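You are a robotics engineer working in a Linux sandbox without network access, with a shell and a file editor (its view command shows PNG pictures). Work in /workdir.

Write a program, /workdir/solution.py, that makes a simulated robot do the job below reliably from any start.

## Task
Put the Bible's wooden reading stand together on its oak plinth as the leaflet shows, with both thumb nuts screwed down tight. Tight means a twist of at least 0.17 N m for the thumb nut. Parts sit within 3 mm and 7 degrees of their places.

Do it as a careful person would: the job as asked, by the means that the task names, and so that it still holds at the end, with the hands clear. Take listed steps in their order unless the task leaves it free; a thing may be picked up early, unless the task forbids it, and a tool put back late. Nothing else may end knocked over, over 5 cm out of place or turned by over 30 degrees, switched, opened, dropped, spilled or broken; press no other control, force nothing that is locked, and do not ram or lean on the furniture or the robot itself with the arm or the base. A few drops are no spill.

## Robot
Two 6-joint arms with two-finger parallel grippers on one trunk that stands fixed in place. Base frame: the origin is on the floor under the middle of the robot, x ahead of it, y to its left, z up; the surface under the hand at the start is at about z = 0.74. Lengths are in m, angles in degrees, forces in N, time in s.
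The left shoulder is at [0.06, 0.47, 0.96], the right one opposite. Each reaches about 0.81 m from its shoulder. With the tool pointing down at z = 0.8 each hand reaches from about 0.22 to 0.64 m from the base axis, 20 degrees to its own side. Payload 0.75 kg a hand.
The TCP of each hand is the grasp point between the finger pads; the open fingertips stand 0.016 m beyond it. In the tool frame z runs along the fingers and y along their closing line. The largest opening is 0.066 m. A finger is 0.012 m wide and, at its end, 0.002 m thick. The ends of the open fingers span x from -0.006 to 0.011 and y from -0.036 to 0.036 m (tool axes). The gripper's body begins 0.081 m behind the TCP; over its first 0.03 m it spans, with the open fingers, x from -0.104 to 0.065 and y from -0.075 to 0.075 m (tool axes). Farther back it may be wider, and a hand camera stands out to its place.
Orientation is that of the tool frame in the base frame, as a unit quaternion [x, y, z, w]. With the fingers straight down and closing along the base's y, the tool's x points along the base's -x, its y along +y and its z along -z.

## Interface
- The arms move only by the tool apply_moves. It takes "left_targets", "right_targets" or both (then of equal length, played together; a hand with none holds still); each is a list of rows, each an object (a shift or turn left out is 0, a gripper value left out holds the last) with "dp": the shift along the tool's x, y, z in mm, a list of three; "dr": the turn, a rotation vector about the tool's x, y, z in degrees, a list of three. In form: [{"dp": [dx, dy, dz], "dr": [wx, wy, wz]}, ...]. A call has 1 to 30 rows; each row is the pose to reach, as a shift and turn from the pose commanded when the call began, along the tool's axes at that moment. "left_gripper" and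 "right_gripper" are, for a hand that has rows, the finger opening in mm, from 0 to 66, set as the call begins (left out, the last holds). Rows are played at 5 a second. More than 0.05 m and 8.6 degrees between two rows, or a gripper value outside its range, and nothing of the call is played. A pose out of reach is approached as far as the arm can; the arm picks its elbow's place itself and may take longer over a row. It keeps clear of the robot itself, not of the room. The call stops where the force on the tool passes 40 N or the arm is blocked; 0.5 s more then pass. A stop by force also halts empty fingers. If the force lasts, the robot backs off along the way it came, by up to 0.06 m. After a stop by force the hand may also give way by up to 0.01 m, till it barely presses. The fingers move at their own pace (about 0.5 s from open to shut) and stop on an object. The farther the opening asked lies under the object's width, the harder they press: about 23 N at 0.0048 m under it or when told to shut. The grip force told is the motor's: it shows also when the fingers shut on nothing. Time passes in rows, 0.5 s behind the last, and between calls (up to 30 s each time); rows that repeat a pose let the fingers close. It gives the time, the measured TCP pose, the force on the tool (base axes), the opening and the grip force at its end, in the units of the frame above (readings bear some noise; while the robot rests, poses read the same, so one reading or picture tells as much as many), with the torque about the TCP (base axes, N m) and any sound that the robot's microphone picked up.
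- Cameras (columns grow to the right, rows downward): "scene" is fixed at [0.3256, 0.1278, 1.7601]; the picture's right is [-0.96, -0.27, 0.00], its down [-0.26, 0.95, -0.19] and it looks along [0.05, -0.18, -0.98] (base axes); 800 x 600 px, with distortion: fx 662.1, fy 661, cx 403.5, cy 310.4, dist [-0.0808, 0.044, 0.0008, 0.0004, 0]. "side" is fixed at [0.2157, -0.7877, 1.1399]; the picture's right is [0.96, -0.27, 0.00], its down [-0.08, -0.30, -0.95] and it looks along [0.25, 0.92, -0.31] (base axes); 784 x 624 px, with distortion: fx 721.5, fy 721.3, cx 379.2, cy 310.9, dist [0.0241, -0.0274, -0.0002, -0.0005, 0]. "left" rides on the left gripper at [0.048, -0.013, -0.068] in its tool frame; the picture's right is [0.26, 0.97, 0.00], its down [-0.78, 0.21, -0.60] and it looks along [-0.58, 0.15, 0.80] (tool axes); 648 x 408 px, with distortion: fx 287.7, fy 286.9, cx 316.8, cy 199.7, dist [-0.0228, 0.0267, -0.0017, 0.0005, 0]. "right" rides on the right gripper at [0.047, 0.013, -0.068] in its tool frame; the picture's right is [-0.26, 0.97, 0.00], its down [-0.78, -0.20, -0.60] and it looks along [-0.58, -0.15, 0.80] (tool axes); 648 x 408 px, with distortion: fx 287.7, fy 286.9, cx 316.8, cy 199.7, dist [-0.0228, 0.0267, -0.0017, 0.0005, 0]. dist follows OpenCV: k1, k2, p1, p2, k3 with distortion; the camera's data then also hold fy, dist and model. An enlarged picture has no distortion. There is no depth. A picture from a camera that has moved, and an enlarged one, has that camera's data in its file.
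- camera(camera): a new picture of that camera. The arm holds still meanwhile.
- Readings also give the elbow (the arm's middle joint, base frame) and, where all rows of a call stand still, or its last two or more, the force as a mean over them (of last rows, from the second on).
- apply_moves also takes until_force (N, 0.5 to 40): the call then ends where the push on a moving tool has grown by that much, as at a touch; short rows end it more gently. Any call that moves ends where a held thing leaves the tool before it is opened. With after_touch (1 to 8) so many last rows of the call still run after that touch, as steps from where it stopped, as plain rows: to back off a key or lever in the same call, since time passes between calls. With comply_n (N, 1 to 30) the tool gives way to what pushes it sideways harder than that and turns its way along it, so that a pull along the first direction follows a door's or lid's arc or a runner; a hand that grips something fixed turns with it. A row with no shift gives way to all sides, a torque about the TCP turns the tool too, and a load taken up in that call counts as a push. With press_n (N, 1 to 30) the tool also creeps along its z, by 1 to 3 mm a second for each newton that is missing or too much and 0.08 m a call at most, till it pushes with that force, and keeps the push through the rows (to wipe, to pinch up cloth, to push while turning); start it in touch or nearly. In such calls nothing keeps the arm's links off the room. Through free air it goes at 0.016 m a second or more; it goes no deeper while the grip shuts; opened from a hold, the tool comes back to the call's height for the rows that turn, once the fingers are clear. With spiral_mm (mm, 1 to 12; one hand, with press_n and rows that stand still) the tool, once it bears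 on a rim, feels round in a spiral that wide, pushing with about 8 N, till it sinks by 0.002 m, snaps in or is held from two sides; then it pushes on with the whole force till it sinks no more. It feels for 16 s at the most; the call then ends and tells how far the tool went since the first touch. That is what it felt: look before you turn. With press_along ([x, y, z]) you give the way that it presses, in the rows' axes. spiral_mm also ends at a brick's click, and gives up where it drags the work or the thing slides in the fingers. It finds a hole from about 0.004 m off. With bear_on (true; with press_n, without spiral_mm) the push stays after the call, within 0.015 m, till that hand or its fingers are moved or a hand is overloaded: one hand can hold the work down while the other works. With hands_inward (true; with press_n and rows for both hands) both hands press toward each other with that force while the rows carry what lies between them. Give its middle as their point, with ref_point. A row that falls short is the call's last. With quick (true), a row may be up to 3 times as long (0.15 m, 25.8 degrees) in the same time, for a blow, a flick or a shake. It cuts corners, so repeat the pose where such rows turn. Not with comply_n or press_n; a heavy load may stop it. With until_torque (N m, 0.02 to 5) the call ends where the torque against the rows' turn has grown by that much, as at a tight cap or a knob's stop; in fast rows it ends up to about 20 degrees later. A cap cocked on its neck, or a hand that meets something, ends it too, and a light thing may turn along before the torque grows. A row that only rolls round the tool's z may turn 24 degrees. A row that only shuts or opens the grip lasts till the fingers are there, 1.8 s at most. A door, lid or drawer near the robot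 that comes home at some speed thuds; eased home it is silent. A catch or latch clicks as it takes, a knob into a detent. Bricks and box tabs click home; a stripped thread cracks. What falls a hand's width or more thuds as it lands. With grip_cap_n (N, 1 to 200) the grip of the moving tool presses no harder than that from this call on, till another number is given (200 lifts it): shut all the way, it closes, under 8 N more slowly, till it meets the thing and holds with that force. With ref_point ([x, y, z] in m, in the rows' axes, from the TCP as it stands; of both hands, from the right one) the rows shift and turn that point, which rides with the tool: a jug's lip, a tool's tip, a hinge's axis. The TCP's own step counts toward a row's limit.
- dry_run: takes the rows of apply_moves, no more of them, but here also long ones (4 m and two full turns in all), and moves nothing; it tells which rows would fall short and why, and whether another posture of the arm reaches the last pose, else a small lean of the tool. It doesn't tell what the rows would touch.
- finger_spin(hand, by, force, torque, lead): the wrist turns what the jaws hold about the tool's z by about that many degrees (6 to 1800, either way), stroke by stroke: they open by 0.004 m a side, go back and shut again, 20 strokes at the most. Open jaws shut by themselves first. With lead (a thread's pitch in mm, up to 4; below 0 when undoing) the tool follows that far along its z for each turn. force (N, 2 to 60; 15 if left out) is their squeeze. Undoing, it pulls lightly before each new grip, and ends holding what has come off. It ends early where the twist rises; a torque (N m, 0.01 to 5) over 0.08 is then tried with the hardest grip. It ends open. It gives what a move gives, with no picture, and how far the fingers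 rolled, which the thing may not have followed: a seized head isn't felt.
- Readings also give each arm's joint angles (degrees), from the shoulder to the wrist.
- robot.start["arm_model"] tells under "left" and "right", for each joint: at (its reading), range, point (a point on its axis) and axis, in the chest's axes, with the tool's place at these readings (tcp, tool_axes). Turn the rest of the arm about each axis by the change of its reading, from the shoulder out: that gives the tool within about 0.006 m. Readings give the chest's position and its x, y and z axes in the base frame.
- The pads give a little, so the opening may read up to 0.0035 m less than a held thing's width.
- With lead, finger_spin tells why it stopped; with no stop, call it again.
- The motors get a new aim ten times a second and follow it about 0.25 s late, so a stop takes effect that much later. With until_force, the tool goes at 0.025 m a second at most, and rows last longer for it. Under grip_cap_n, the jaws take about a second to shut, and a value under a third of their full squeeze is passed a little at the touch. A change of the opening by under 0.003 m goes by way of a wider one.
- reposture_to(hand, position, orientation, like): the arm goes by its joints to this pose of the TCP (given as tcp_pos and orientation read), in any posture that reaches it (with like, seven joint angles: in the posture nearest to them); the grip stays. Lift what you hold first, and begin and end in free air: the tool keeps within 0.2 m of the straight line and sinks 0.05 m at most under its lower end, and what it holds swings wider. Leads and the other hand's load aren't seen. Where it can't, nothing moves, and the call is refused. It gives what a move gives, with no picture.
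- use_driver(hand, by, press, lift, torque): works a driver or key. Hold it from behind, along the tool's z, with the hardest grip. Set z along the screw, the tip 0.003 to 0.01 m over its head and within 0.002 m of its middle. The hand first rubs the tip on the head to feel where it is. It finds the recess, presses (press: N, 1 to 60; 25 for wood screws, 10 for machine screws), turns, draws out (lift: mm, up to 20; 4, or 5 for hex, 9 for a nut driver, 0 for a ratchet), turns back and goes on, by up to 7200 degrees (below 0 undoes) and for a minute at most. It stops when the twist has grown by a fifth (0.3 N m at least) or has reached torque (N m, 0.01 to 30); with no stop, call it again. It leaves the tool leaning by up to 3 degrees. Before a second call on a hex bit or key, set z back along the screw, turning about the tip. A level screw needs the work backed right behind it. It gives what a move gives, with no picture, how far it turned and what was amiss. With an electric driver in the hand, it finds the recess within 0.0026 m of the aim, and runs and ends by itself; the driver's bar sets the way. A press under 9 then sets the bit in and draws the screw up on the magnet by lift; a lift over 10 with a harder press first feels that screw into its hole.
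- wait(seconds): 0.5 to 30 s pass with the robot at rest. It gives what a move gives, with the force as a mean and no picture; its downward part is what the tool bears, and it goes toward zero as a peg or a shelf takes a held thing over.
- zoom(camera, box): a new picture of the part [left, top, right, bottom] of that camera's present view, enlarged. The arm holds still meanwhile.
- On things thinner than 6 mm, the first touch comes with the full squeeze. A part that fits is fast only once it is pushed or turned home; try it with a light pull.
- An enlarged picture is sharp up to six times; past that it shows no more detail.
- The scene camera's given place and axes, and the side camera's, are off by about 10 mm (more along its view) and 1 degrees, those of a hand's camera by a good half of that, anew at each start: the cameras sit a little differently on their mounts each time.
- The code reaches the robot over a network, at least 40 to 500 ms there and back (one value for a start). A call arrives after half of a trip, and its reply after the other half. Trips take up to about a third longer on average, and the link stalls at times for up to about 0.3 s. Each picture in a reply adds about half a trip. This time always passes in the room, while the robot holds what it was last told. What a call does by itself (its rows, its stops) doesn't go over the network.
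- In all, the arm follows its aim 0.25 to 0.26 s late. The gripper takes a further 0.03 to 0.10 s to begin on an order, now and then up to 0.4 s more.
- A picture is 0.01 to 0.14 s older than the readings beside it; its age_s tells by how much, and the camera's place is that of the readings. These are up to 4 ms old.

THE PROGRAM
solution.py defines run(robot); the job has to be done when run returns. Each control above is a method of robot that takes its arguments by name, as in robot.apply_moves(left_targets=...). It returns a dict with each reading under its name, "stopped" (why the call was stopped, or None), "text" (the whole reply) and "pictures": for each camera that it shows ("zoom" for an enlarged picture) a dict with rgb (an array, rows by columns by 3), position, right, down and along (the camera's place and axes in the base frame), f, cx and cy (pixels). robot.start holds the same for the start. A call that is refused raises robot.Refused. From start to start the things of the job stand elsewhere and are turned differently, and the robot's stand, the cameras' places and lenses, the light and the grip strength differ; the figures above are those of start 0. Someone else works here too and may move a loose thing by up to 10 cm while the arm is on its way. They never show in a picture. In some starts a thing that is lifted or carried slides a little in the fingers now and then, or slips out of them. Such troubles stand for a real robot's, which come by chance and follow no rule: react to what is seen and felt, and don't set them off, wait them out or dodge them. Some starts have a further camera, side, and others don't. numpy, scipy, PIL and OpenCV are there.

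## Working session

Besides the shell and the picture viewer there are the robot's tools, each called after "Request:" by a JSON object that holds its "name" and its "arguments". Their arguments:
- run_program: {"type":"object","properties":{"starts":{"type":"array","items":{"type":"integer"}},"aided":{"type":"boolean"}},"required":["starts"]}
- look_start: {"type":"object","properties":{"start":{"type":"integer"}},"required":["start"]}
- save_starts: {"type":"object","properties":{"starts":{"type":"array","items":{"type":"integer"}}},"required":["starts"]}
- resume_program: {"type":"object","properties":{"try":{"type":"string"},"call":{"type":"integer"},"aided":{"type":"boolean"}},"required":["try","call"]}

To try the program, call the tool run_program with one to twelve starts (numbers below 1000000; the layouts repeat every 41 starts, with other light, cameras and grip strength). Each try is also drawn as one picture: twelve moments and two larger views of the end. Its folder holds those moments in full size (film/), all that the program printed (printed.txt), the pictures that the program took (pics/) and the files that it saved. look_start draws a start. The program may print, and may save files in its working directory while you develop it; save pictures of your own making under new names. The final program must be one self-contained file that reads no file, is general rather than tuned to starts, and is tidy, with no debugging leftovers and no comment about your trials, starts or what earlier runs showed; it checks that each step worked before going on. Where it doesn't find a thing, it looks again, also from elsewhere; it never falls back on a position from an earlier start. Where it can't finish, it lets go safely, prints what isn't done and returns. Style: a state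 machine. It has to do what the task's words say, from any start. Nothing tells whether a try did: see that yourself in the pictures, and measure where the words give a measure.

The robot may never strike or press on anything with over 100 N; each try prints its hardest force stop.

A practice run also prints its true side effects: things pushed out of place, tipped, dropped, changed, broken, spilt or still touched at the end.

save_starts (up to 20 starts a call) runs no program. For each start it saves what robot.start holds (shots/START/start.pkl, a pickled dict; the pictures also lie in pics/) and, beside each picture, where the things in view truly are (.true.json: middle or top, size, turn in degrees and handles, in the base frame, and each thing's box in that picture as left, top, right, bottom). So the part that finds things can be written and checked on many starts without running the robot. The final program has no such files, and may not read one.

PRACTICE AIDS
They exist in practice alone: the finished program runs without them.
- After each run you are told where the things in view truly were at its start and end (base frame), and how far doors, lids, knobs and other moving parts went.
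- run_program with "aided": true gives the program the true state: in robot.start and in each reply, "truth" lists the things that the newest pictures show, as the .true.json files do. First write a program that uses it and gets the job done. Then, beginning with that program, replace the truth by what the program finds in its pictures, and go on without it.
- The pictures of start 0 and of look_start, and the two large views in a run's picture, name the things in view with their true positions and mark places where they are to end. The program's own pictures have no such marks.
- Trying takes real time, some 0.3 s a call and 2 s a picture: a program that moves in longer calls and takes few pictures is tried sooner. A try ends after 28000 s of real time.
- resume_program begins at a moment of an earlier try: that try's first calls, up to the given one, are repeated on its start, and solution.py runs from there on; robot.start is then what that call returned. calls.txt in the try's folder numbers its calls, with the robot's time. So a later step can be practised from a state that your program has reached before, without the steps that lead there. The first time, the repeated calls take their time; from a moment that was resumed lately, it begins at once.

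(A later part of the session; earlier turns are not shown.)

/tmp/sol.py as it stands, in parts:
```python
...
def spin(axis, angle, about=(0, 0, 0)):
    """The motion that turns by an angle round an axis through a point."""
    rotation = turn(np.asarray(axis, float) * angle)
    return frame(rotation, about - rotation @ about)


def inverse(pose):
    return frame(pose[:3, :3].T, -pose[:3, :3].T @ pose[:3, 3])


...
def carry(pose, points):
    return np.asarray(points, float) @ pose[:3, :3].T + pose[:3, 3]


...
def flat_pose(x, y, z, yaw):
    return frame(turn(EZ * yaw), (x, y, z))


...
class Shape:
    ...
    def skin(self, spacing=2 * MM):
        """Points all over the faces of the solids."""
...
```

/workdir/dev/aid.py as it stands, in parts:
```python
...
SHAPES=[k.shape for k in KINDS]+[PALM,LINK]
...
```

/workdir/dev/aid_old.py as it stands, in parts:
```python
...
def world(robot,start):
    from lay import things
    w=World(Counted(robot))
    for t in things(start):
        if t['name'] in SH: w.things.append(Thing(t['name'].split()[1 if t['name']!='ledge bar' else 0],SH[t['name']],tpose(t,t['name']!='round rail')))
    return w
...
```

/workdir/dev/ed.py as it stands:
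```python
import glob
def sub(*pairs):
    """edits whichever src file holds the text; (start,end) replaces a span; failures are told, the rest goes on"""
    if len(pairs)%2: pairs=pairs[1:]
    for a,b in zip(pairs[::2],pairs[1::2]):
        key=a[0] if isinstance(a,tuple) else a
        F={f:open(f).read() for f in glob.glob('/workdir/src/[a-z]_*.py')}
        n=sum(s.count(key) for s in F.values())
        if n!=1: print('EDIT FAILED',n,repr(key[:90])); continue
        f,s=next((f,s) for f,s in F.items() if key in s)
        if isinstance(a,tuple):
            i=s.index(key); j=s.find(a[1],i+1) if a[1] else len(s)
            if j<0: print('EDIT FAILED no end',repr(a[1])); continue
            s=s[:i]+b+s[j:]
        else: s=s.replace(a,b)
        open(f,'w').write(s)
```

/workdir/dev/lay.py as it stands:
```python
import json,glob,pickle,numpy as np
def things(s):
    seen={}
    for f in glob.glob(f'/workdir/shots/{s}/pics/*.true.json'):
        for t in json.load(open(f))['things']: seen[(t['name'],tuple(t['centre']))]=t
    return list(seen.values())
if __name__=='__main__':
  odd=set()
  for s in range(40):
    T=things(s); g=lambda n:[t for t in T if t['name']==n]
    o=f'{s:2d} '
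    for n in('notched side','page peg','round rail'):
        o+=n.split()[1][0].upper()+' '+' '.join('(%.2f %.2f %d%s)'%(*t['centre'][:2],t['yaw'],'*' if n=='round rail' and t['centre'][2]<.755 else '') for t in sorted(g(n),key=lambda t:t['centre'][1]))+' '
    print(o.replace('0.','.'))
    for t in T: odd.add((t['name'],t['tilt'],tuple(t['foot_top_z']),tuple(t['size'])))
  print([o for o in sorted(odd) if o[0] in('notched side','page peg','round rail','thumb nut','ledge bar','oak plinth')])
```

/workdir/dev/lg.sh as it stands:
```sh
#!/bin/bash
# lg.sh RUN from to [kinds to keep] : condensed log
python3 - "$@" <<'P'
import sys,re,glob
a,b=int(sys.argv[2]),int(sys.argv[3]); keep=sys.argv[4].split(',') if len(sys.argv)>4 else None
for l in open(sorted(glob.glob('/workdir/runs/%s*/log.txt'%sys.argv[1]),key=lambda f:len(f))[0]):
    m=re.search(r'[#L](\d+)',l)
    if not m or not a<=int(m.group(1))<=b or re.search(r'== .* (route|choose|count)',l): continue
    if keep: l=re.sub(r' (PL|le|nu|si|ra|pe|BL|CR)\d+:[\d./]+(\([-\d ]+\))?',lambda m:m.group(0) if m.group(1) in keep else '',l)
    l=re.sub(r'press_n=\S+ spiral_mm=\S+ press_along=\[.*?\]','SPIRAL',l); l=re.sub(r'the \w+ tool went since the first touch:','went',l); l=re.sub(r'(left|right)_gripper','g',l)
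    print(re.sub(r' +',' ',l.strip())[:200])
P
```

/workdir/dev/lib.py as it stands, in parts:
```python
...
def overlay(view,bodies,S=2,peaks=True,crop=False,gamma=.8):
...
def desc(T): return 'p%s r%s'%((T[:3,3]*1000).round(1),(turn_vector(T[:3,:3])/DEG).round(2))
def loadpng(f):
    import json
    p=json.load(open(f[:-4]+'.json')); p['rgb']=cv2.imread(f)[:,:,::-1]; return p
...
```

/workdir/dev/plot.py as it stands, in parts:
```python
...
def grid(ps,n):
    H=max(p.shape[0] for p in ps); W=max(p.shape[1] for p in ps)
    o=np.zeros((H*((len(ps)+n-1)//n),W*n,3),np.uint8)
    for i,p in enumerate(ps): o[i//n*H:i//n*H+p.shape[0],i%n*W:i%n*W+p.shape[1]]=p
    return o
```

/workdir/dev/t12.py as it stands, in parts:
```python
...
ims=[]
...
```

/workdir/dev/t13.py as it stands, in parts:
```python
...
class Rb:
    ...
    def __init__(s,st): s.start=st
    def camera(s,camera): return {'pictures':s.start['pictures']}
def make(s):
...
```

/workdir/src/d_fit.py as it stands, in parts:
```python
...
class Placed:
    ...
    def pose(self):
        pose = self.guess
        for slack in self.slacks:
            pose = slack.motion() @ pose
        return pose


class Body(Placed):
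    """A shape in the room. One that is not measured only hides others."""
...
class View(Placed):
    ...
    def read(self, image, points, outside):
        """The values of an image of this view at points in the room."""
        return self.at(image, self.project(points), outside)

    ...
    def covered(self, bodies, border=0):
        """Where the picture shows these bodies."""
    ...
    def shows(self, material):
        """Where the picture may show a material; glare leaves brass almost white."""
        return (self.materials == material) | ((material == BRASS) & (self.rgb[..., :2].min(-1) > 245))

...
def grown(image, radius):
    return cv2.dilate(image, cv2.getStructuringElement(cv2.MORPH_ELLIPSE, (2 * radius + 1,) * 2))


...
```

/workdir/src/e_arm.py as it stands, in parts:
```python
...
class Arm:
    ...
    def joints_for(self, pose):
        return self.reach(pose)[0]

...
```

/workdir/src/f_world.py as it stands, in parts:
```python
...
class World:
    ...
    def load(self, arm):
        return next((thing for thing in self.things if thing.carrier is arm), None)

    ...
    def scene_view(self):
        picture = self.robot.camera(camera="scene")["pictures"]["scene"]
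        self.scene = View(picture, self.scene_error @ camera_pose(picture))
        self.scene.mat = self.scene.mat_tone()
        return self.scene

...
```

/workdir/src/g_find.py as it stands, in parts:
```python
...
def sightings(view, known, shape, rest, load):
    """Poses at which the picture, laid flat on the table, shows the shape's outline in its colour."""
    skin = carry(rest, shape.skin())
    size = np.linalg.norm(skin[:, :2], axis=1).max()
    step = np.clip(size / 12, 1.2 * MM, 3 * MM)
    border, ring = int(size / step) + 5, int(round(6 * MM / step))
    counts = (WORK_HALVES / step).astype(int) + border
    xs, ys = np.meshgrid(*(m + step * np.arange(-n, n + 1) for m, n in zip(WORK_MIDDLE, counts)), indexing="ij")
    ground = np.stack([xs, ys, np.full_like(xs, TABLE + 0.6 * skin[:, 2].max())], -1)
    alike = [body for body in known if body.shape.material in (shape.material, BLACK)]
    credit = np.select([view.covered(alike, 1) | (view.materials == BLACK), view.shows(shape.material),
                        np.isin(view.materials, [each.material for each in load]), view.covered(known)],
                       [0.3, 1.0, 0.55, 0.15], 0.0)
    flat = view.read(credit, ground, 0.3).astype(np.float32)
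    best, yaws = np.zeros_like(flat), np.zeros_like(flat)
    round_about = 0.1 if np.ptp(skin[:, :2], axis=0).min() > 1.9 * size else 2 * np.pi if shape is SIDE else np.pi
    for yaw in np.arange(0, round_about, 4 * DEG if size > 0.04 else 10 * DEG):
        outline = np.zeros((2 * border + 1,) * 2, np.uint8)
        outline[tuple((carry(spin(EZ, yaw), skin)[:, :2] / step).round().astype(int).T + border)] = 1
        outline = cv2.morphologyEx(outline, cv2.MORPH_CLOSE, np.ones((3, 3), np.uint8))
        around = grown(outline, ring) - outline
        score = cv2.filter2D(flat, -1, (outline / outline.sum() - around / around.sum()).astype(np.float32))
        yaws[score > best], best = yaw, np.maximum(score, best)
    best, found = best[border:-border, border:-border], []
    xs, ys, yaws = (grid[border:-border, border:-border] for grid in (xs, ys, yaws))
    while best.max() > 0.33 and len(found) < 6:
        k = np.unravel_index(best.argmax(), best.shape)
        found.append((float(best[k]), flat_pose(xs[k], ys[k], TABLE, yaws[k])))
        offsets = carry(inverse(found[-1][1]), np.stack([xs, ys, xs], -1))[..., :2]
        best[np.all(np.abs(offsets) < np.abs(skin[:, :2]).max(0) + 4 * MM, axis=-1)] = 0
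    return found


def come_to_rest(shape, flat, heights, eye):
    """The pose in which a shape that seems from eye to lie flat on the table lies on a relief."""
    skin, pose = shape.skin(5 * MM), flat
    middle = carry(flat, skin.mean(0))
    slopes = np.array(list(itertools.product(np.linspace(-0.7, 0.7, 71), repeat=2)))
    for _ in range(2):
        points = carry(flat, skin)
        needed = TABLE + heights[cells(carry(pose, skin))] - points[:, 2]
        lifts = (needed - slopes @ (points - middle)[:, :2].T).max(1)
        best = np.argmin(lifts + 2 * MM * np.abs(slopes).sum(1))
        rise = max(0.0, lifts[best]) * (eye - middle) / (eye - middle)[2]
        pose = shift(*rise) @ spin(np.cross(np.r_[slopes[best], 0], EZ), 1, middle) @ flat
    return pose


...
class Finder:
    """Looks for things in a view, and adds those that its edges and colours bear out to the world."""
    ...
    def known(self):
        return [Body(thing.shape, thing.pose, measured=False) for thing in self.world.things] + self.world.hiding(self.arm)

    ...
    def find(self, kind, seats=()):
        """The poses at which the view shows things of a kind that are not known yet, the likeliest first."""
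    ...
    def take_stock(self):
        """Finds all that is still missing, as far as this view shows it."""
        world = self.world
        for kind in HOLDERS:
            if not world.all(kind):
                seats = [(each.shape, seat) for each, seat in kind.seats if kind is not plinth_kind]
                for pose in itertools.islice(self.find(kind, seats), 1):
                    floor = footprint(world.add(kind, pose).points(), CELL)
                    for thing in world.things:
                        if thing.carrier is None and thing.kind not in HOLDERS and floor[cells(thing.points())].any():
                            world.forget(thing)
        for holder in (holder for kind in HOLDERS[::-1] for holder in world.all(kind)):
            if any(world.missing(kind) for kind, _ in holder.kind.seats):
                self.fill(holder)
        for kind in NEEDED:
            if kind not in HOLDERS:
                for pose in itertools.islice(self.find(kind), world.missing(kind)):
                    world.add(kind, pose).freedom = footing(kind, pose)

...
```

View /tmp/m.png

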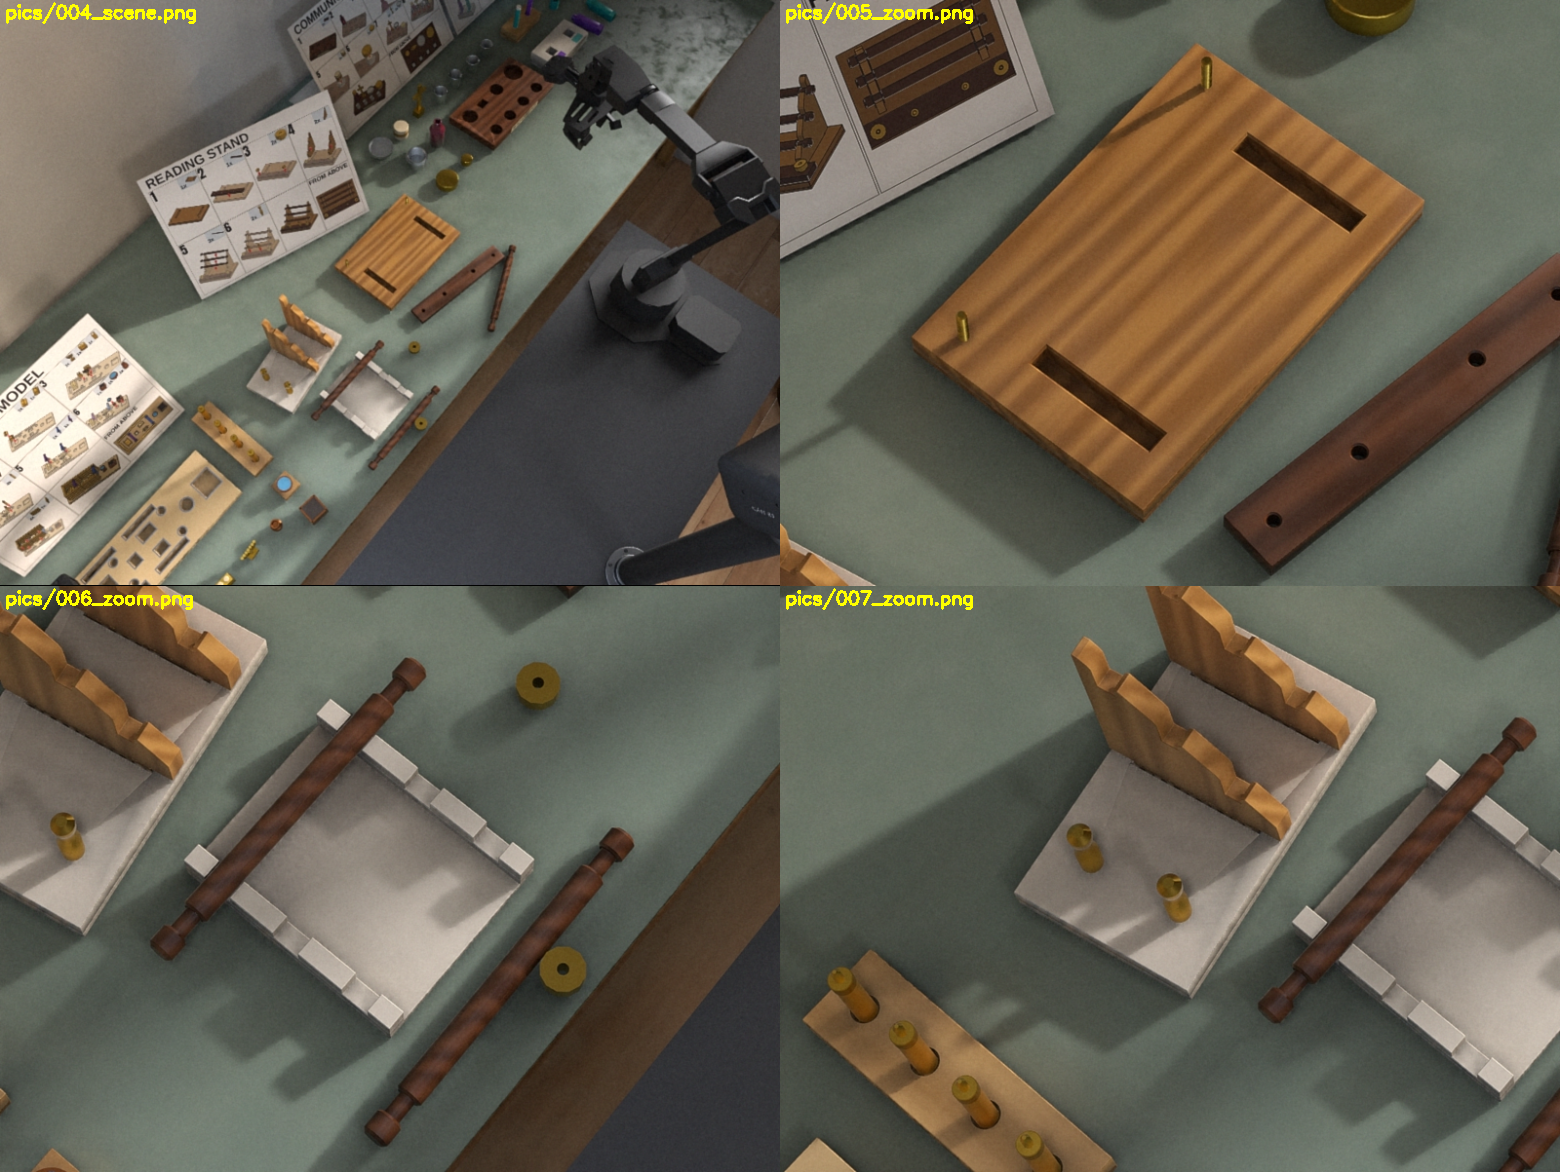

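```bash
cd /workdir/dev; cat t12.py | head -30; cat > /tmp/t.py <<'E'
from t13 import *
d='/workdir/runs/036_start14/pics/'
st=pickle.load(open('/workdir/shots/14/start.pkl','rb'))
Z=sorted(glob.glob(d+'*zoom.png'))
class R(Rb):
    def camera(s,camera): return {'pictures':{'scene':loadpng(d+'004_scene.png')}}
    def zoom(s,camera,box): f=Z.pop(0); print('zoom',f[-12:],box); return {'pictures':{'zoom':loadpng(f)}}
job=Job(R(st)); w=job.world
for a in w.arms: a.joints=a.joints_for(a.rest)
_rate=Finder.rate; ims=[]
def rate(s,view,shape,pose,freedom,seats=()):
    r=_rate(s,view,shape,pose,freedom,seats); print('   rate',SHAPES.index(shape),desc(pose),'%.2f'%r[0],desc(r[1]))
    if shape is BLOCK: ims.append(overlay(view,[Body(shape,pose)]+[Body(e,pose@q) for e,q in seats],S=.7)[:400,:540]); ims.append(overlay(view,[Body(shape,r[1])]+[Body(e,r[1]@q) for e,q in seats],S=.7)[:400,:540])
    return r
Finder.rate=rate
f=Finder(w,w.scene_view())
for kind in HOLDERS[:2]:
    seats=[(e.shape,s) for e,s in kind.seats if kind is not plinth_kind]
    print([(round(s,2),desc(p)) for s,p in sightings(f.view,f.known(),kind.shape,kind.rests[0],[e for e,_ in seats])])
    for p in itertools.islice(f.find(kind,seats),1): w.add(kind,p)
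cv2.imwrite('/tmp/m.png',grid(ims[:12],4))
E
./py /tmp/t.py
```

```text
from lib import *
from lay import things
import time
class Rb:
    def __init__(s,st): s.start=st
    def camera(s,camera): return {'pictures':s.start['pictures']}
NM={'plinth':'oak plinth'}
ims=[]
for s in map(int,sys.argv[1:]):
    t0=time.time(); st=pickle.load(open(f'/workdir/shots/{s}/start.pkl','rb')); w=World(Rb(st)); w.close_view=lambda p,h:None
    v=w.scene_view(); Finder(w,v).take_stock(); T=things(s); o=''
    P=w.all(plinth_kind); off=P[0].pose[:2,3]-[t for t in T if t['name']=='oak plinth'][0]['centre'][:2] if P else 0
    for k in (plinth_kind,block_kind,cradle_kind,ledge_kind,nut_kind,side_kind,rail_kind,peg_kind):
        tt=[t for t in T if t['name']==NM.get(k.name,k.name)]
        for th in w.all(k):
            if not tt: continue
            t=min(tt,key=lambda t:length(th.pose[:2,3]-off-t['centre'][:2])); d=length(th.pose[:2,3]-off-t['centre'][:2])
            a=wrap(heading(th.pose[:3,0])-t['yaw']*DEG,2*np.pi if k in(plinth_kind,block_kind,side_kind) else np.pi)/DEG
            if d>.016 or (abs(a)>4 and k not in(nut_kind,peg_kind)): o+=' WRONG %s %.0f %.0f'%(k.name,d/MM,a)
        if len(w.all(k))<NEEDED.get(k,1): o+=' -%d %s'%(NEEDED.get(k,1)-len(w.all(k)),k.name.split()[-1])
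    print(s,'%.1fs'%(time.time()-t0),o)
    cols=np.array([(0,160,0),(0,140,255),(30,30,150),(0,255,255),(255,255,255),(0,0,0)],np.uint8)
    im=cv2.addWeighted(cols[v.materials],.35,overlay(v,[Body(t.shape,t.pose) for t in w.things],S=1),.65,0); cv2.imwrite('/tmp/d%d.png'%s,im)
[(0.61, 'p[ 502. -269.  740.] r[ 0.  0. 88.]'), (0.48, 'p[487. 361. 740.] r[ 0.  0. 88.]')]
zoom 005_zoom.png [310, 188, 506, 335]
   rate 0 p[ 502. -269.  740.] r[ 0.  0. 88.] 0.83 p[ 502.6 -268.5  740. ] r[ 0.    0.   88.97]
   rate 0 p[ 502. -269.  740.] r[ -0.  -0. -92.] 0.66 p[ 502.9 -268.9  740. ] r[ -0.    -0.   -91.02]
[(0.5, 'p[331.  22. 740.] r[ 0.  0. 88.]'), (0.45, 'p[709. 331. 740.] r[  0.   0. 176.]'), (0.42, 'p[493. 106. 740.] r[0. 0. 8.]')]
zoom 006_zoom.png [278, 329, 491, 489]
   rate 6 p[331.  22. 740.] r[ 0.  0. 88.] 0.02 p[330.3  22.7 740. ] r[ 0.    0.   88.81]
   rate 6 p[331.  22. 740.] r[ -0.  -0. -92.] 0.02 p[330.3  22.7 740. ] r[ -0.    -0.   -91.19]
zoom 007_zoom.png [191, 313, 400, 471]
   rate 6 p[493. 106. 740.] r[0. 0. 8.] 0.12 p[495.8 104.  740. ] r[0.   0.   8.89]
   rate 6 p[493. 106. 740.] r[  -0.   -0. -172.] 0.05 p[495.9 104.4 740. ] r[  -0.     -0.   -170.96]
zoom 008_zoom.png [40, 336, 242, 487]
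   rate 6 p[709. 331. 740.] r[  0.   0. 176.] 0.13 p[706.8 333.2 740. ] r[  0.    0.  176.6]
   rate 6 p[709. 331. 740.] r[ 0.  0. -4.] 0.18 p[705.6 333.4 740. ] r[ 0.    0.   -3.32]
```

View /tmp/m.png

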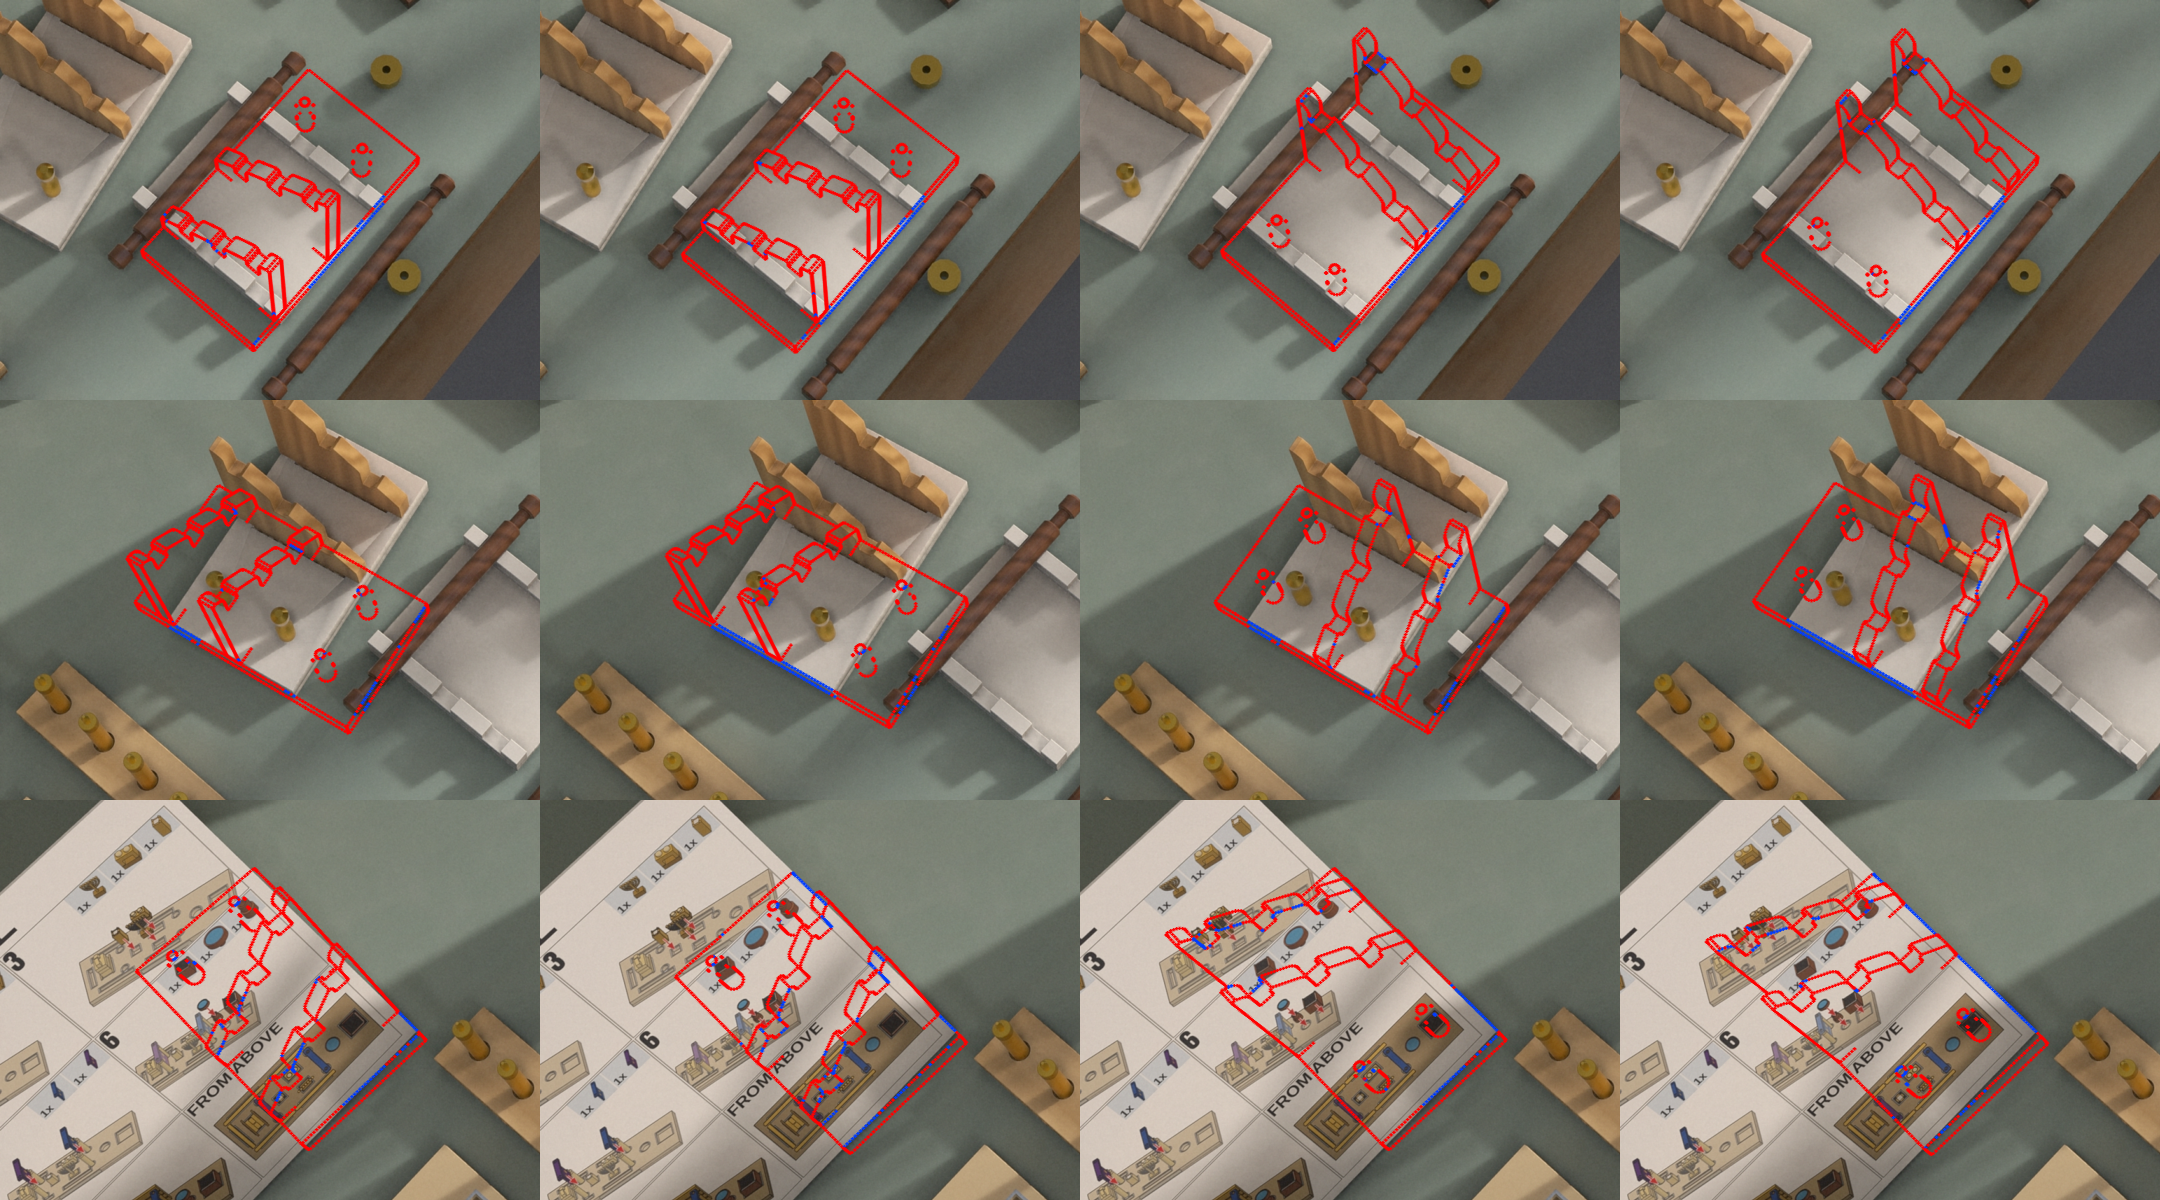

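```bash
cd /workdir/dev; cat > /tmp/e.py <<'E'
from ed import sub
sub(('''    credit = np.select([view.covered(alike, 1)''','''def come_to_rest'''),'''    credit = np.select([view.covered(alike, 1) | (view.materials == BLACK), view.shows(shape.material),
                        np.isin(view.materials, [each.material for each in load]),
                        (view.materials != MAT) & bool(load), view.covered(known)], [0.3, 1.0, 0.55, 0.35, 0.15], 0.0)
    flat = view.read(credit, ground, 0.3).astype(np.float32)
    inner = (slice(border, -border),) * 2
    xs, ys, found = xs[inner], ys[inner], []
    round_about = 0.1 if np.ptp(skin[:, :2], axis=0).min() > 1.9 * size else 2 * np.pi if shape is SIDE else np.pi
    for sector in np.array_split(np.arange(0, round_about, 4 * DEG if size > 0.04 else 10 * DEG), 4 if load else 1):
        best, yaws = np.zeros_like(xs), np.zeros_like(xs)
        for yaw in sector:
            outline = np.zeros((2 * border + 1,) * 2, np.uint8)
            outline[tuple((carry(spin(EZ, yaw), skin)[:, :2] / step).round().astype(int).T + border)] = 1
            outline = cv2.morphologyEx(outline, cv2.MORPH_CLOSE, np.ones((3, 3), np.uint8))
            around = grown(outline, ring) - outline
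            score = cv2.filter2D(flat, -1, (outline / outline.sum() - around / around.sum()).astype(np.float32))[inner]
            yaws[score > best], best = yaw, np.maximum(score, best)
        for _ in range(6):
            k = np.unravel_index(best.argmax(), best.shape)
            found.append((float(best[k]), flat_pose(xs[k], ys[k], TABLE, yaws[k])))
            offsets = carry(inverse(found[-1][1]), np.stack([xs, ys, xs], -1))[..., :2]
            best[np.all(np.abs(offsets) < np.abs(skin[:, :2]).max(0) + 4 * MM, axis=-1)] = 0
    return sorted((each for each in found if each[0] > 0.33), key=lambda each: -each[0])[:10]


''',
'''        for kind in NEEDED:
            if kind not in HOLDERS:
''','''        for kind in NEEDED:
            if kind not in HOLDERS and (world.all(block_kind) or kind not in (side_kind, peg_kind)):
''')
E
./py /tmp/e.py; ./py /tmp/t.py; (OMP_NUM_THREADS=1 ./py t12.py $(seq 0 19) > /tmp/o1 & OMP_NUM_THREADS=1 ./py t12.py $(seq 20 39) > /tmp/o2; wait); cat /tmp/o1 /tmp/o2
```

```text
[(0.61, 'p[ 502. -269.  740.] r[ 0.  0. 88.]'), (0.48, 'p[487. 361. 740.] r[ 0.  0. 88.]')]
zoom 005_zoom.png [310, 188, 506, 335]
   rate 0 p[ 502. -269.  740.] r[ 0.  0. 88.] 0.83 p[ 502.6 -268.5  740. ] r[ 0.    0.   88.97]
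   rate 0 p[ 502. -269.  740.] r[ -0.  -0. -92.] 0.66 p[ 502.9 -268.9  740. ] r[ -0.    -0.   -91.02]
[(0.47, 'p[328.  46. 740.] r[ 0.  0. 92.]'), (0.46, 'p[331.  37. 740.] r[ 0.  0. 88.]'), (0.46, 'p[709. 331. 740.] r[  0.   0. 176.]'), (0.45, 'p[328.  37. 740.] r[0. 0. 0.]'), (0.44, 'p[670. 373. 740.] r[ 0.  0. 88.]'), (0.44, 'p[712. 328. 740.] r[0. 0. 0.]'), (0.44, 'p[331.  19. 740.] r[  0.   0. 176.]'), (0.42, 'p[508.  67. 740.] r[  0.   0. 100.]'), (0.42, 'p[670. 370. 740.] r[ 0.  0. 92.]'), (0.42, 'p[529. 112. 740.] r[0. 0. 8.]')]
zoom 006_zoom.png [271, 339, 485, 499]
   rate 6 p[328.  46. 740.] r[ 0.  0. 92.] 0.02 p[330.8  44.3 740. ] r[ 0.    0.   88.82]
   rate 6 p[328.  46. 740.] r[  0.   0. -88.] 0.02 p[330.8  44.3 740. ] r[ -0.    -0.   -91.18]
   rate 6 p[331.  37. 740.] r[ 0.  0. 88.] 0.02 p[330.5  32.3 740. ] r[ 0.    0.   88.82]
   rate 6 p[331.  37. 740.] r[ -0.  -0. -92.] 0.02 p[330.5  32.3 740. ] r[ -0.    -0.   -91.18]
   rate 6 p[328.  37. 740.] r[0. 0. 0.] 0.21 p[333.9  36.8 740. ] r[ 0.    0.   -0.95]
   rate 6 p[328.  37. 740.] r[  0.   0. 180.] 0.21 p[333.9  36.8 740. ] r[  0.     0.   179.05]
zoom 007_zoom.png [279, 328, 492, 488]
   rate 6 p[331.  37. 740.] r[ 0.  0. 88.] 0.01 p[330.1  32.9 740. ] r[ 0.    0.   88.99]
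   rate 6 p[331.  37. 740.] r[ -0.  -0. -92.] 0.01 p[330.1  32.9 740. ] r[ -0.    -0.   -91.01]
   rate 6 p[328.  37. 740.] r[0. 0. 0.] 0.34 p[321.7  35.5 740. ] r[ 0.    0.   -1.09]
   rate 6 p[328.  37. 740.] r[  0.   0. 180.] 0.34 p[321.7  35.5 740. ] r[  0.     0.   178.91]
   rate 6 p[331.  19. 740.] r[  0.   0. 176.] 0.28 p[323.1  21.9 740. ] r[  0.     0.   178.89]
   rate 6 p[331.  19. 740.] r[ 0.  0. -4.] 0.28 p[323.1  21.9 740. ] r[ 0.    0.   -1.11]
zoom 008_zoom.png [199, 295, 407, 451]
   rate 6 p[508.  67. 740.] r[  0.   0. 100.] 0.00 p[508.  67. 740.] r[  0.   0. 100.]
   rate 6 p[508.  67. 740.] r[  0.   0. -80.] 0.00 p[508.  67. 740.] r[  0.   0. -80.]
zoom 009_zoom.png [176, 306, 384, 462]
   rate 6 p[529. 112. 740.] r[0. 0. 8.] 0.40 p[536.7 115.4 740. ] r[0.  0.  9.1]
   rate 6 p[529. 112. 740.] r[  -0.   -0. -172.] 0.11 p[539.4 111.  740. ] r[  -0.     -0.   -171.01]
zoom 011_zoom.png [40, 336, 242, 487]
   rate 6 p[709. 331. 740.] r[  0.   0. 176.] 0.00 p[709. 331. 740.] r[  0.   0. 176.]
   rate 6 p[709. 331. 740.] r[ 0.  0. -4.] 0.00 p[709. 331. 740.] r[ 0.  0. -4.]
   rate 6 p[712. 328. 740.] r[0. 0. 0.] 0.00 p[712. 328. 740.] r[0. 0. 0.]
   rate 6 p[712. 328. 740.] r[  0.   0. 180.] 0.00 p[712. 328. 740.] r[  0.   0. 180.]
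zoom 012_zoom.png [37, 363, 241, 515]
   rate 6 p[670. 373. 740.] r[ 0.  0. 88.] 0.00 p[670. 373. 740.] r[ 0.  0. 88.]
   rate 6 p[670. 373. 740.] r[ -0.  -0. -92.] 0.00 p[670. 373. 740.] r[ -0.  -0. -92.]
   rate 6 p[670. 370. 740.] r[ 0.  0. 92.] 0.00 p[670. 370. 740.] r[ 0.  0. 92.]
   rate 6 p[670. 370. 740.] r[  0.   0. -88.] 0.00 p[670. 370. 740.] r[  0.   0. -88.]
0 9.6s  -1 cradle -2 rail WRONG page peg 36 -73 -1 peg
1 6.5s 
2 10.1s  -1 nut
3 6.7s 
4 8.5s  -1 rail
5 10.3s  -1 nut -1 peg
6 6.3s  -1 block -1 bar -2 side -2 peg
7 7.6s 
8 6.6s 
9 8.1s 
10 8.8s  -1 nut
11 7.4s  -1 nut
12 6.8s  -1 bar
13 6.9s  -1 bar -2 nut
14 7.5s 
15 7.8s  -2 peg
16 6.6s 
17 8.5s  -1 nut -1 rail
18 6.5s  -1 rail
19 6.6s 
20 9.3s  -1 cradle -2 rail -2 peg
21 7.8s  -1 plinth WRONG rail cradle 19 -0 WRONG ledge bar 18 -0 WRONG thumb nut 19 87 WRONG thumb nut 18 -29 WRONG notched side 18 1 WRONG notched side 18 1 WRONG round rail 18 -0 WRONG round rail 18 -0 WRONG round rail 22 2 WRONG page peg 19 0 WRONG page peg 19 0
22 9.3s  -1 cradle -1 bar
23 9.1s  -1 bar -2 nut -1 peg
24 7.8s 
25 8.0s  -1 peg
26 7.6s 
27 9.0s  -1 bar -1 nut
28 11.8s  -1 bar WRONG thumb nut 534 19 -1 peg
29 7.9s  -1 bar
30 6.9s  -1 bar
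31 6.2s  -1 cradle
32 7.3s  WRONG plinth 0 89 WRONG parts block 50 -0 WRONG rail cradle 50 -1 WRONG ledge bar 40 1 WRONG thumb nut 45 -25 WRONG thumb nut 46 34 WRONG notched side 49 -1 WRONG notched side 49 -0 WRONG round rail 49 -1 WRONG round rail 49 -1 -1 rail WRONG page peg 35 -0 -1 peg
33 6.2s 
34 8.6s  -1 cradle WRONG ledge bar 545 -7 WRONG thumb nut 517 48 -3 rail -1 peg
35 7.3s  -1 cradle -1 bar -2 rail -1 peg
36 7.4s  -1 peg
37 7.4s  -1 nut
38 6.3s  -1 bar -1 nut
39 5.3s 
```

```bash
cd /workdir/dev; ./lg.sh 036_start32 618 725 pe | cut -c1-170
```

```text
#618 957s n2 l [ 315.1 -154.1 807. ] F[-4 16 4] o11.4 tz-0.24
#619 958s n2 l [ 316.3 -155.1 807.6] F[-3 14 5] o11.4 tz-0.08
#620 959s n2 l [ 315.4 -155.5 806.7] F[ 1 -3 1] o11.4 tz0.13
#621 960s n2 l [ 314. -155.5 805.9] F[0 4 2] o11.4 tz-0.11
#622 961s n4 l [ 314.2 -155.7 802.5] F[-1 4 4] o11.4 tz0.22
#623 962s n4 l [ 314.1 -155.8 799.3] F[-3 15 5] o11.4 tz0.01
#624 964s n4 l [ 314.2 -155.9 796.3] F[-2 7 5] o11.4 tz0.26
#625 965s n4 l [ 314.2 -155.9 793.5] F[-2 10 6] o11.4 tz0.24
#626 966s n3 l [ 314.4 -156.3 791.8] F[-4 15 9] o11.4 tz0.03
SINK #626 pe True [-0.2 0.3 14.1] [ 0.1 -0.8 0.1]
#628 968s n2 l [ 314.3 -156.4 791.8] F[-3 15 5] o11.4 tz-0.25
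#629 970s n2 l [ 314.1 -156.5 791.8] F[-3 6 1] o28.3 tz-0.22 g=28.8
#630 972s n7 l [ 288.1 -128.5 820.7] F[ 4 -16 -9] o28.3 tz0.22
L632 l ok 3.1s pe97:0.75/0.8(6 1 0)
== #632 972s/890s check pe
== #632 972s/891s approach pe l[1 0 53 t35 c2.9]
#633 976s n3 l [ 289.6 -126.3 847.8] F[ 2 -9 -7] o28.3 tz-0.25
#634 981s n22 l [542.1 264.3 852.3] F[-15 10 2] o28.3 tz-0.16 g=28.8
L635 l ok 0.8s pe18:0.76/0.7(9 -1 0)
== #635 981s/895s pick pe
#636 983s n5 l [548.1 282.3 821.1] F[ 2 -1 4] o28.3 tz0.18
L637 l ok 0.6s pe16:0.70/0.8(9 -1 0)
#638 984s n3 l [552.3 289.6 809.8] F[-4 2 4] o28.3 tz0.17
#639 986s n2 l [552.3 293.2 804.4] F[-7 3 4] o28.3 tz0.25
#640 987s n2 l [553.5 294.6 801.1] F[-12 7 4] o28.3 tz0.12
#641 988s n2 l [553.8 294.7 801.2] F[-12 7 4] o11.4 tz-0.01 g=0.0
#642 990s n6 l [552.7 295.2 822.8] F[ 2 -1 -8] o11.4 tz-0.16
L643 l ok 0.7s pe7:0.80/0.8(9 -3 -1) HOLD p[10.4 -0.2 59.6] r[ 0.09 -144.74 -0.12]
== #643 990s/900s hand_over pe r[1 0 23 t48 c1.7] at p[399.9 -5.1 887.2] r[-5.04 4.97 89.95]
#644 992s n3 l [552.8 295.3 841. ] F[ 1 0 -8] o0.0 tz-0.19
!! #644 TROUBLE the page peg has left the left hand
== #644 992s/901s recover pe
#645 992s n2 l [552.9 295.1 841.2] F[ 0 0 -1] o0.0 tz-0.02 stopped in row 2 (left hand): the held thing left the tool
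#646 994s n2 l [552.9 295.2 841.2] F[ 7 -4 1] o29.0 tz0.10 g=28.8
#647 996s n7 l [543.4 268. 876. ] F[ 2 -1 -7] o29.0 tz-0.20
#648 1000s n19 l [ 310.5 576.8 1035.1] F[9 4 5] o29.0 tz-0.06
== #648 1000s/904s search pe
L650 S ok 1.7s pe23:0.76/0.7(6 1 0)
L651 S ok 1.4s
L652 S ok 1.2s
== #655 1000s/913s make_way pe
== #655 1000s/914s approach pe l[4 0 22 t75 c2.0]
#656 1009s n14 l [530.6 320.6 836.4] F[-11 3 2] o29.0 tz-0.10 g=28.8
L657 l ok 0.8s pe116:0.80/0.9(12 -1 -1)
== #657 1009s/917s pick pe
#658 1011s n4 l [533.1 314.4 800.4] F[-11 3 3] o29.0 tz-0.11
L659 l ok 0.7s pe115:0.81/0.9(12 -1 -1)
#660 1012s n3 l [537. 310.9 787.2] F[-9 2 4] o29.0 tz-0.09
#661 1014s n2 l [537.2 310.5 781.9] F[-10 4 3] o29.0 tz-0.14
#662 1014s n2 l [538.9 310.1 780. ] F[-10 2 5] o29.0 tz-0.13
#663 1016s n2 l [539.8 309.1 780. ] F[-5 1 2] o11.4 tz0.04 g=0.0
#664 1018s n6 l [538.9 309.4 803. ] F[ 1 0 -9] o11.4 tz0.12
L665 l ok 0.7s pe78:0.88/0.9(12 -1 0) HOLD p[14.3 -0.1 20.3] r[ -0.23 -103.85 0.37]
== #665 1018s/922s hand_over pe r[1 0 54 t19 c2.9] at p[390.1 19. 894.6] r[ 45.85 -18.11 96.59]
#666 1025s n28 l [410.5 45.1 906.2] F[ 1 0 -8] o11.4 tz0.05
#667 1026s n4 l [388.3 21.8 918.5] F[ 0 -1 -7] o11.4 tz0.03
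L668 l ok 1.1s pe85:0.93/0.7(9 1 0) pe79:0.77/1.0(10 -1 2) HOLD p[14.6 -0.1 20.4] r[ 0.1 -103.68 -0.05]
#669 1033s n28 r [ 400.4 -68.2 1002.9] F[-10 -9 0] o28.5 tz0.24 g=28.8
L670 r ok 1.5s pe6:0.48/0.8(9 1 -1)
#671 1036s n6 r [400.9 -30.9 958.8] F[ -9 -10 -1] o28.5 tz0.20
L672 r NO 2.0s pe6:0.40/0.5(9 2 -2)
!! #672 TROUBLE the right camera does not show the page peg where it should be
== #672 1036s/936s recover pe
#673 1039s n7 r [ 399.6 -30.1 1056.1] F[ 0 1 -7] o28.5 tz-0.17
#674 1046s n28 r [ 320.1 -567.9 1034. ] F[ 7 -2 2] o28.5 tz-0.02
#675 1046s n2 l [389.3 20.7 924.7] F[ 0 0 -5] o11.4 tz0.20
== #676 1046s/942s search pe
L678 S ok 1.8s pe22:0.78/0.7(6 1 -0) pe57:0.73/1.0(10 -1 -0)
L679 S ok 1.6s
L680 S ok 1.3s
== #680 1046s/948s make_way pe
== #680 1046s/949s hand_over pe r[1 0 54 t19 c2.9] at p[390. 18.5 893.4] r[ 45.58 -17.88 96.84]
#681 1051s n2 l [388.7 19.2 921.4] F[-6 4 2] o11.4 tz-0.10
L682 l ok 1.2s pe97:0.88/0.7(8 1 -0) pe81:0.77/1.0(9 -1 2) HOLD p[15.1 -0.2 20.5] r[ 0.56 -102.5 -0.49]
#683 1058s n28 r [ 397.8 -69.9 1006.2] F[-10 -9 -2] o28.5 tz0.20 g=28.8
L684 r ok 1.5s pe6:0.52/0.9(10 -1 3)
#685 1061s n6 r [401.6 -34.2 961.7] F[-10 -10 -1] o28.5 tz0.16
L686 r ok 1.4s pe7:0.68/1.0(9 -1 0)
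#687 1063s n3 r [400.1 -26.8 948.4] F[-10 -10 0] o28.5 tz0.21
#688 1064s n2 r [400.7 -25.2 945.3] F[-10 -10 0] o28.5 tz0.21
#689 1065s n2 r [400.7 -22.4 943.3] F[-10 -11 0] o28.5 tz0.22
#690 1066s n2 r [401.1 -22.4 943.3] F[-11 -10 0] o11.5 tz0.00 g=0.0
#691 1067s n2 l [390.2 19.1 920.5] F[-2 4 2] o11.4 tz-0.18
#692 1069s n2 l [389.9 18.7 920.9] F[ 3 -3 0] o28.3 tz-0.18 g=28.8
#693 1072s n11 l [389.7 69.7 993.9] F[10 -9 -1] o28.3 tz0.18
#694 1073s n2 r [401.7 -21.8 943.5] F[-6 -6 0] o11.5 tz0.00 g=0.0
#695 1077s n20 l [ 314.7 575.1 1027.7] F[9 4 2] o28.3 tz0.02
L696 r ok 1.7s pe10:0.74/1.0(8 -0 -2) HOLD p[ 7.1 0.1 62.6] r[ 0.13 -159.18 -0.86]
== #696 1077s/970s insert pe
#697 1084s n22 r [ 330.9 -240.9 859.1] F[3 3 4] o11.4 tz-0.06
L698 r ok 1.3s pe12:0.63/0.9(8 -0 -4) HOLD p[ 6.9 0.2 63.4] r[ 0.2 -159.79 -1.33]
#699 1086s n3 r [ 332.9 -243.7 847.7] F[1 3 5] o11.4 tz0.00
L700 r ok 1.2s pe12:0.63/0.9(8 -1 -4) HOLD p[ 6.7 0.3 64.1] r[ 0.14 -159.87 -1.03]
#701 1087s n2 r [ 332.1 -245.7 843.1] F[-3 -3 2] o11.4 tz0.01
#702 1088s n2 r [ 331. -245.7 841.9] F[-8 -8 0] o11.4 tz0.05
#703 1089s n2 r [ 332.8 -244.5 840.3] F[-2 -2 2] o11.4 tz-0.08
#704 1090s n2 r [ 332.7 -244.6 840.4] F[-2 -3 1] o11.4 tz0.05
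#705 1091s n2 r [ 332.3 -245. 840.5] F[0 0 1] o11.4 tz0.13
#706 1093s n4 r [ 331.4 -245.6 836.5] F[1 2 4] o11.4 tz0.01
#707 1094s n4 r [ 331.6 -245.4 833.7] F[1 2 4] o11.4 tz-0.06
#708 1096s n4 r [ 333.2 -246.4 830.2] F[3 2 4] o11.4 tz-0.07
#709 1097s n4 r [ 333.2 -246.7 826.7] F[4 1 3] o11.4 tz-0.09
#710 1098s n3 r [ 333.2 -246.5 822.8] F[4 1 5] o11.4 tz-0.09
SINK #710 pe True [ 0.4 0.3 14.9] [ 1. -1. -2.9]
#712 1100s n2 r [ 333.2 -246.6 822.4] F[3 3 3] o11.4 tz-0.11
#713 1101s n2 r [ 333. -246.6 822.3] F[1 1 3] o28.3 tz-0.03 g=28.8
#714 1103s n7 r [ 333.9 -229.2 868.7] F[-1 0 -7] o28.3 tz0.11
L716 r NO 5.4s pe24:0.96/0.6(7 1 -1) pe7:0.43/0.8(6 0 0)
!! #716 TROUBLE the right camera does not show the page peg where it should be
== #716 1103s/996s recover pe
#717 1110s n15 r [ 317.5 -568.2 1037. ] F[ 8 -2 2] o28.3 tz0.03
== #717 1110s/999s search pe
L719 S ok 1.8s pe21:0.77/0.7(7 1 -1)
L720 S ok 1.4s
L721 S ok 1.1s
== #723 1110s/1007s make_way pe
== #723 1110s/1007s check pe
== #723 1110s/1007s inspect pe
L725 S ok 1.9s pe21:0.77/0.7(7 1 -1) pe24:0.73/0.6(6 1 0)
== #725 1110s/1010s report pe
```

```bash
cd /workdir/dev; ./lg.sh 036_start5 478 545 PL,si | grep -v "^#.* n[23] " | cut -c1-200
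```

```text
#481 887s n11 l [397.8 67.1 944. ] F[11 -9 -3] o32.1 tz0.15
#483 893s n19 l [ 320.2 572.8 1032.5] F[9 4 2] o32.1 tz0.02
L484 r ok 1.2s PL5:0.84/1.0(5 0 0) si79:0.81/0.8(8 1 2) HOLD p[-0. 30.5 94.5] r[ 106.09 -107.17 35.06]
== #484 893s/724s insert si
#485 900s n28 r [345.7 -98.3 895.4] F[ 9 12 -2] o11.2 tz-0.12
#486 906s n26 r [ 344.6 -124.4 902.3] F[ 6 12 -5] o11.2 tz-0.10
L489 r ok 3.2s PL162:0.92/1.0(6 1 0) si146:0.68/1.0(7 -0 -0) si109:0.71/1.0(6 0 2) HOLD p[ 0. 30.3 93.5] r[ 106.18 -106.66 34.94]
L492 r ok 3.2s PL144:0.93/1.0(6 1 0) si150:0.68/1.0(7 -0 -0) si108:0.69/1.0(6 0 1) HOLD p[ 0. 30.3 93.5] r[ 106.15 -106.67 34.99]
#497 921s n4 r [ 346.4 -122.3 853.3] F[0 3 5] o11.2 tz-0.29
#498 923s n4 r [ 346.5 -121.9 853.2] F[-2 -3 8] o11.2 tz0.05
SINK #500 si False [ 0.1 -0.2 14.5] [ 1.1 -0.2 10.9]
L504 r ok 3.9s PL156:0.93/1.0(6 1 0) si149:0.66/1.0(7 -0 -0) si90:0.66/1.0(6 -0 1) HOLD p[ 0.2 30. 90.5] r[ 105.07 -105.86 34.71]
#508 953s n4 r [ 346.9 -123.2 849.7] F[1 2 5] o11.2 tz-0.24
#509 954s n4 r [ 346.6 -122.7 849.2] F[ 0 1 10] o11.2 tz-0.27
SINK #511 si False [-0.3 0.2 14. ] [-5.8 3.7 5.5]
L515 r ok 3.2s PL168:0.85/1.0(6 1 0) si149:0.65/1.0(7 -0 0) si126:0.71/1.0(6 1 1) HOLD p[-0.1 29.1 90.9] r[ 109.34 -108.77 31.79]
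#522 977s n4 r [ 347.9 -123.8 850. ] F[1 2 4] o11.2 tz-0.23
#523 978s n4 r [ 348. -123. 849.3] F[-2 0 9] o11.2 tz-0.30
SINK #523 si False [-0.7 -1.9 13.1] [ 0.9 0.2 11.8]
L527 r ok 3.2s PL162:0.85/1.0(6 1 0) si148:0.66/1.0(7 -0 0) si114:0.73/1.0(6 0 1) HOLD p[-0.1 29.1 90.8] r[ 109.28 -108.84 32.25]
#532 991s n4 r [ 346.7 -125.1 848.9] F[1 2 5] o11.2 tz-0.21
#533 992s n4 r [ 346.4 -124.8 848.1] F[-5 -5 6] o11.2 tz0.04
SINK #533 si False [-0.5 0.3 13.6] [-0.4 2.3 10.9]
L537 r ok 2.6s PL160:0.86/1.0(6 1 0) si148:0.67/1.0(7 0 0) si113:0.70/1.0(6 1 0) HOLD p[-0.1 29. 91. ] r[ 109.49 -108.77 31.15]
#544 1006s n4 r [ 346.8 -124.7 849.1] F[1 3 4] o11.2 tz-0.21
#545 1008s n4 r [ 346.4 -124.7 845. ] F[1 3 4] o11.2 tz-0.21
```

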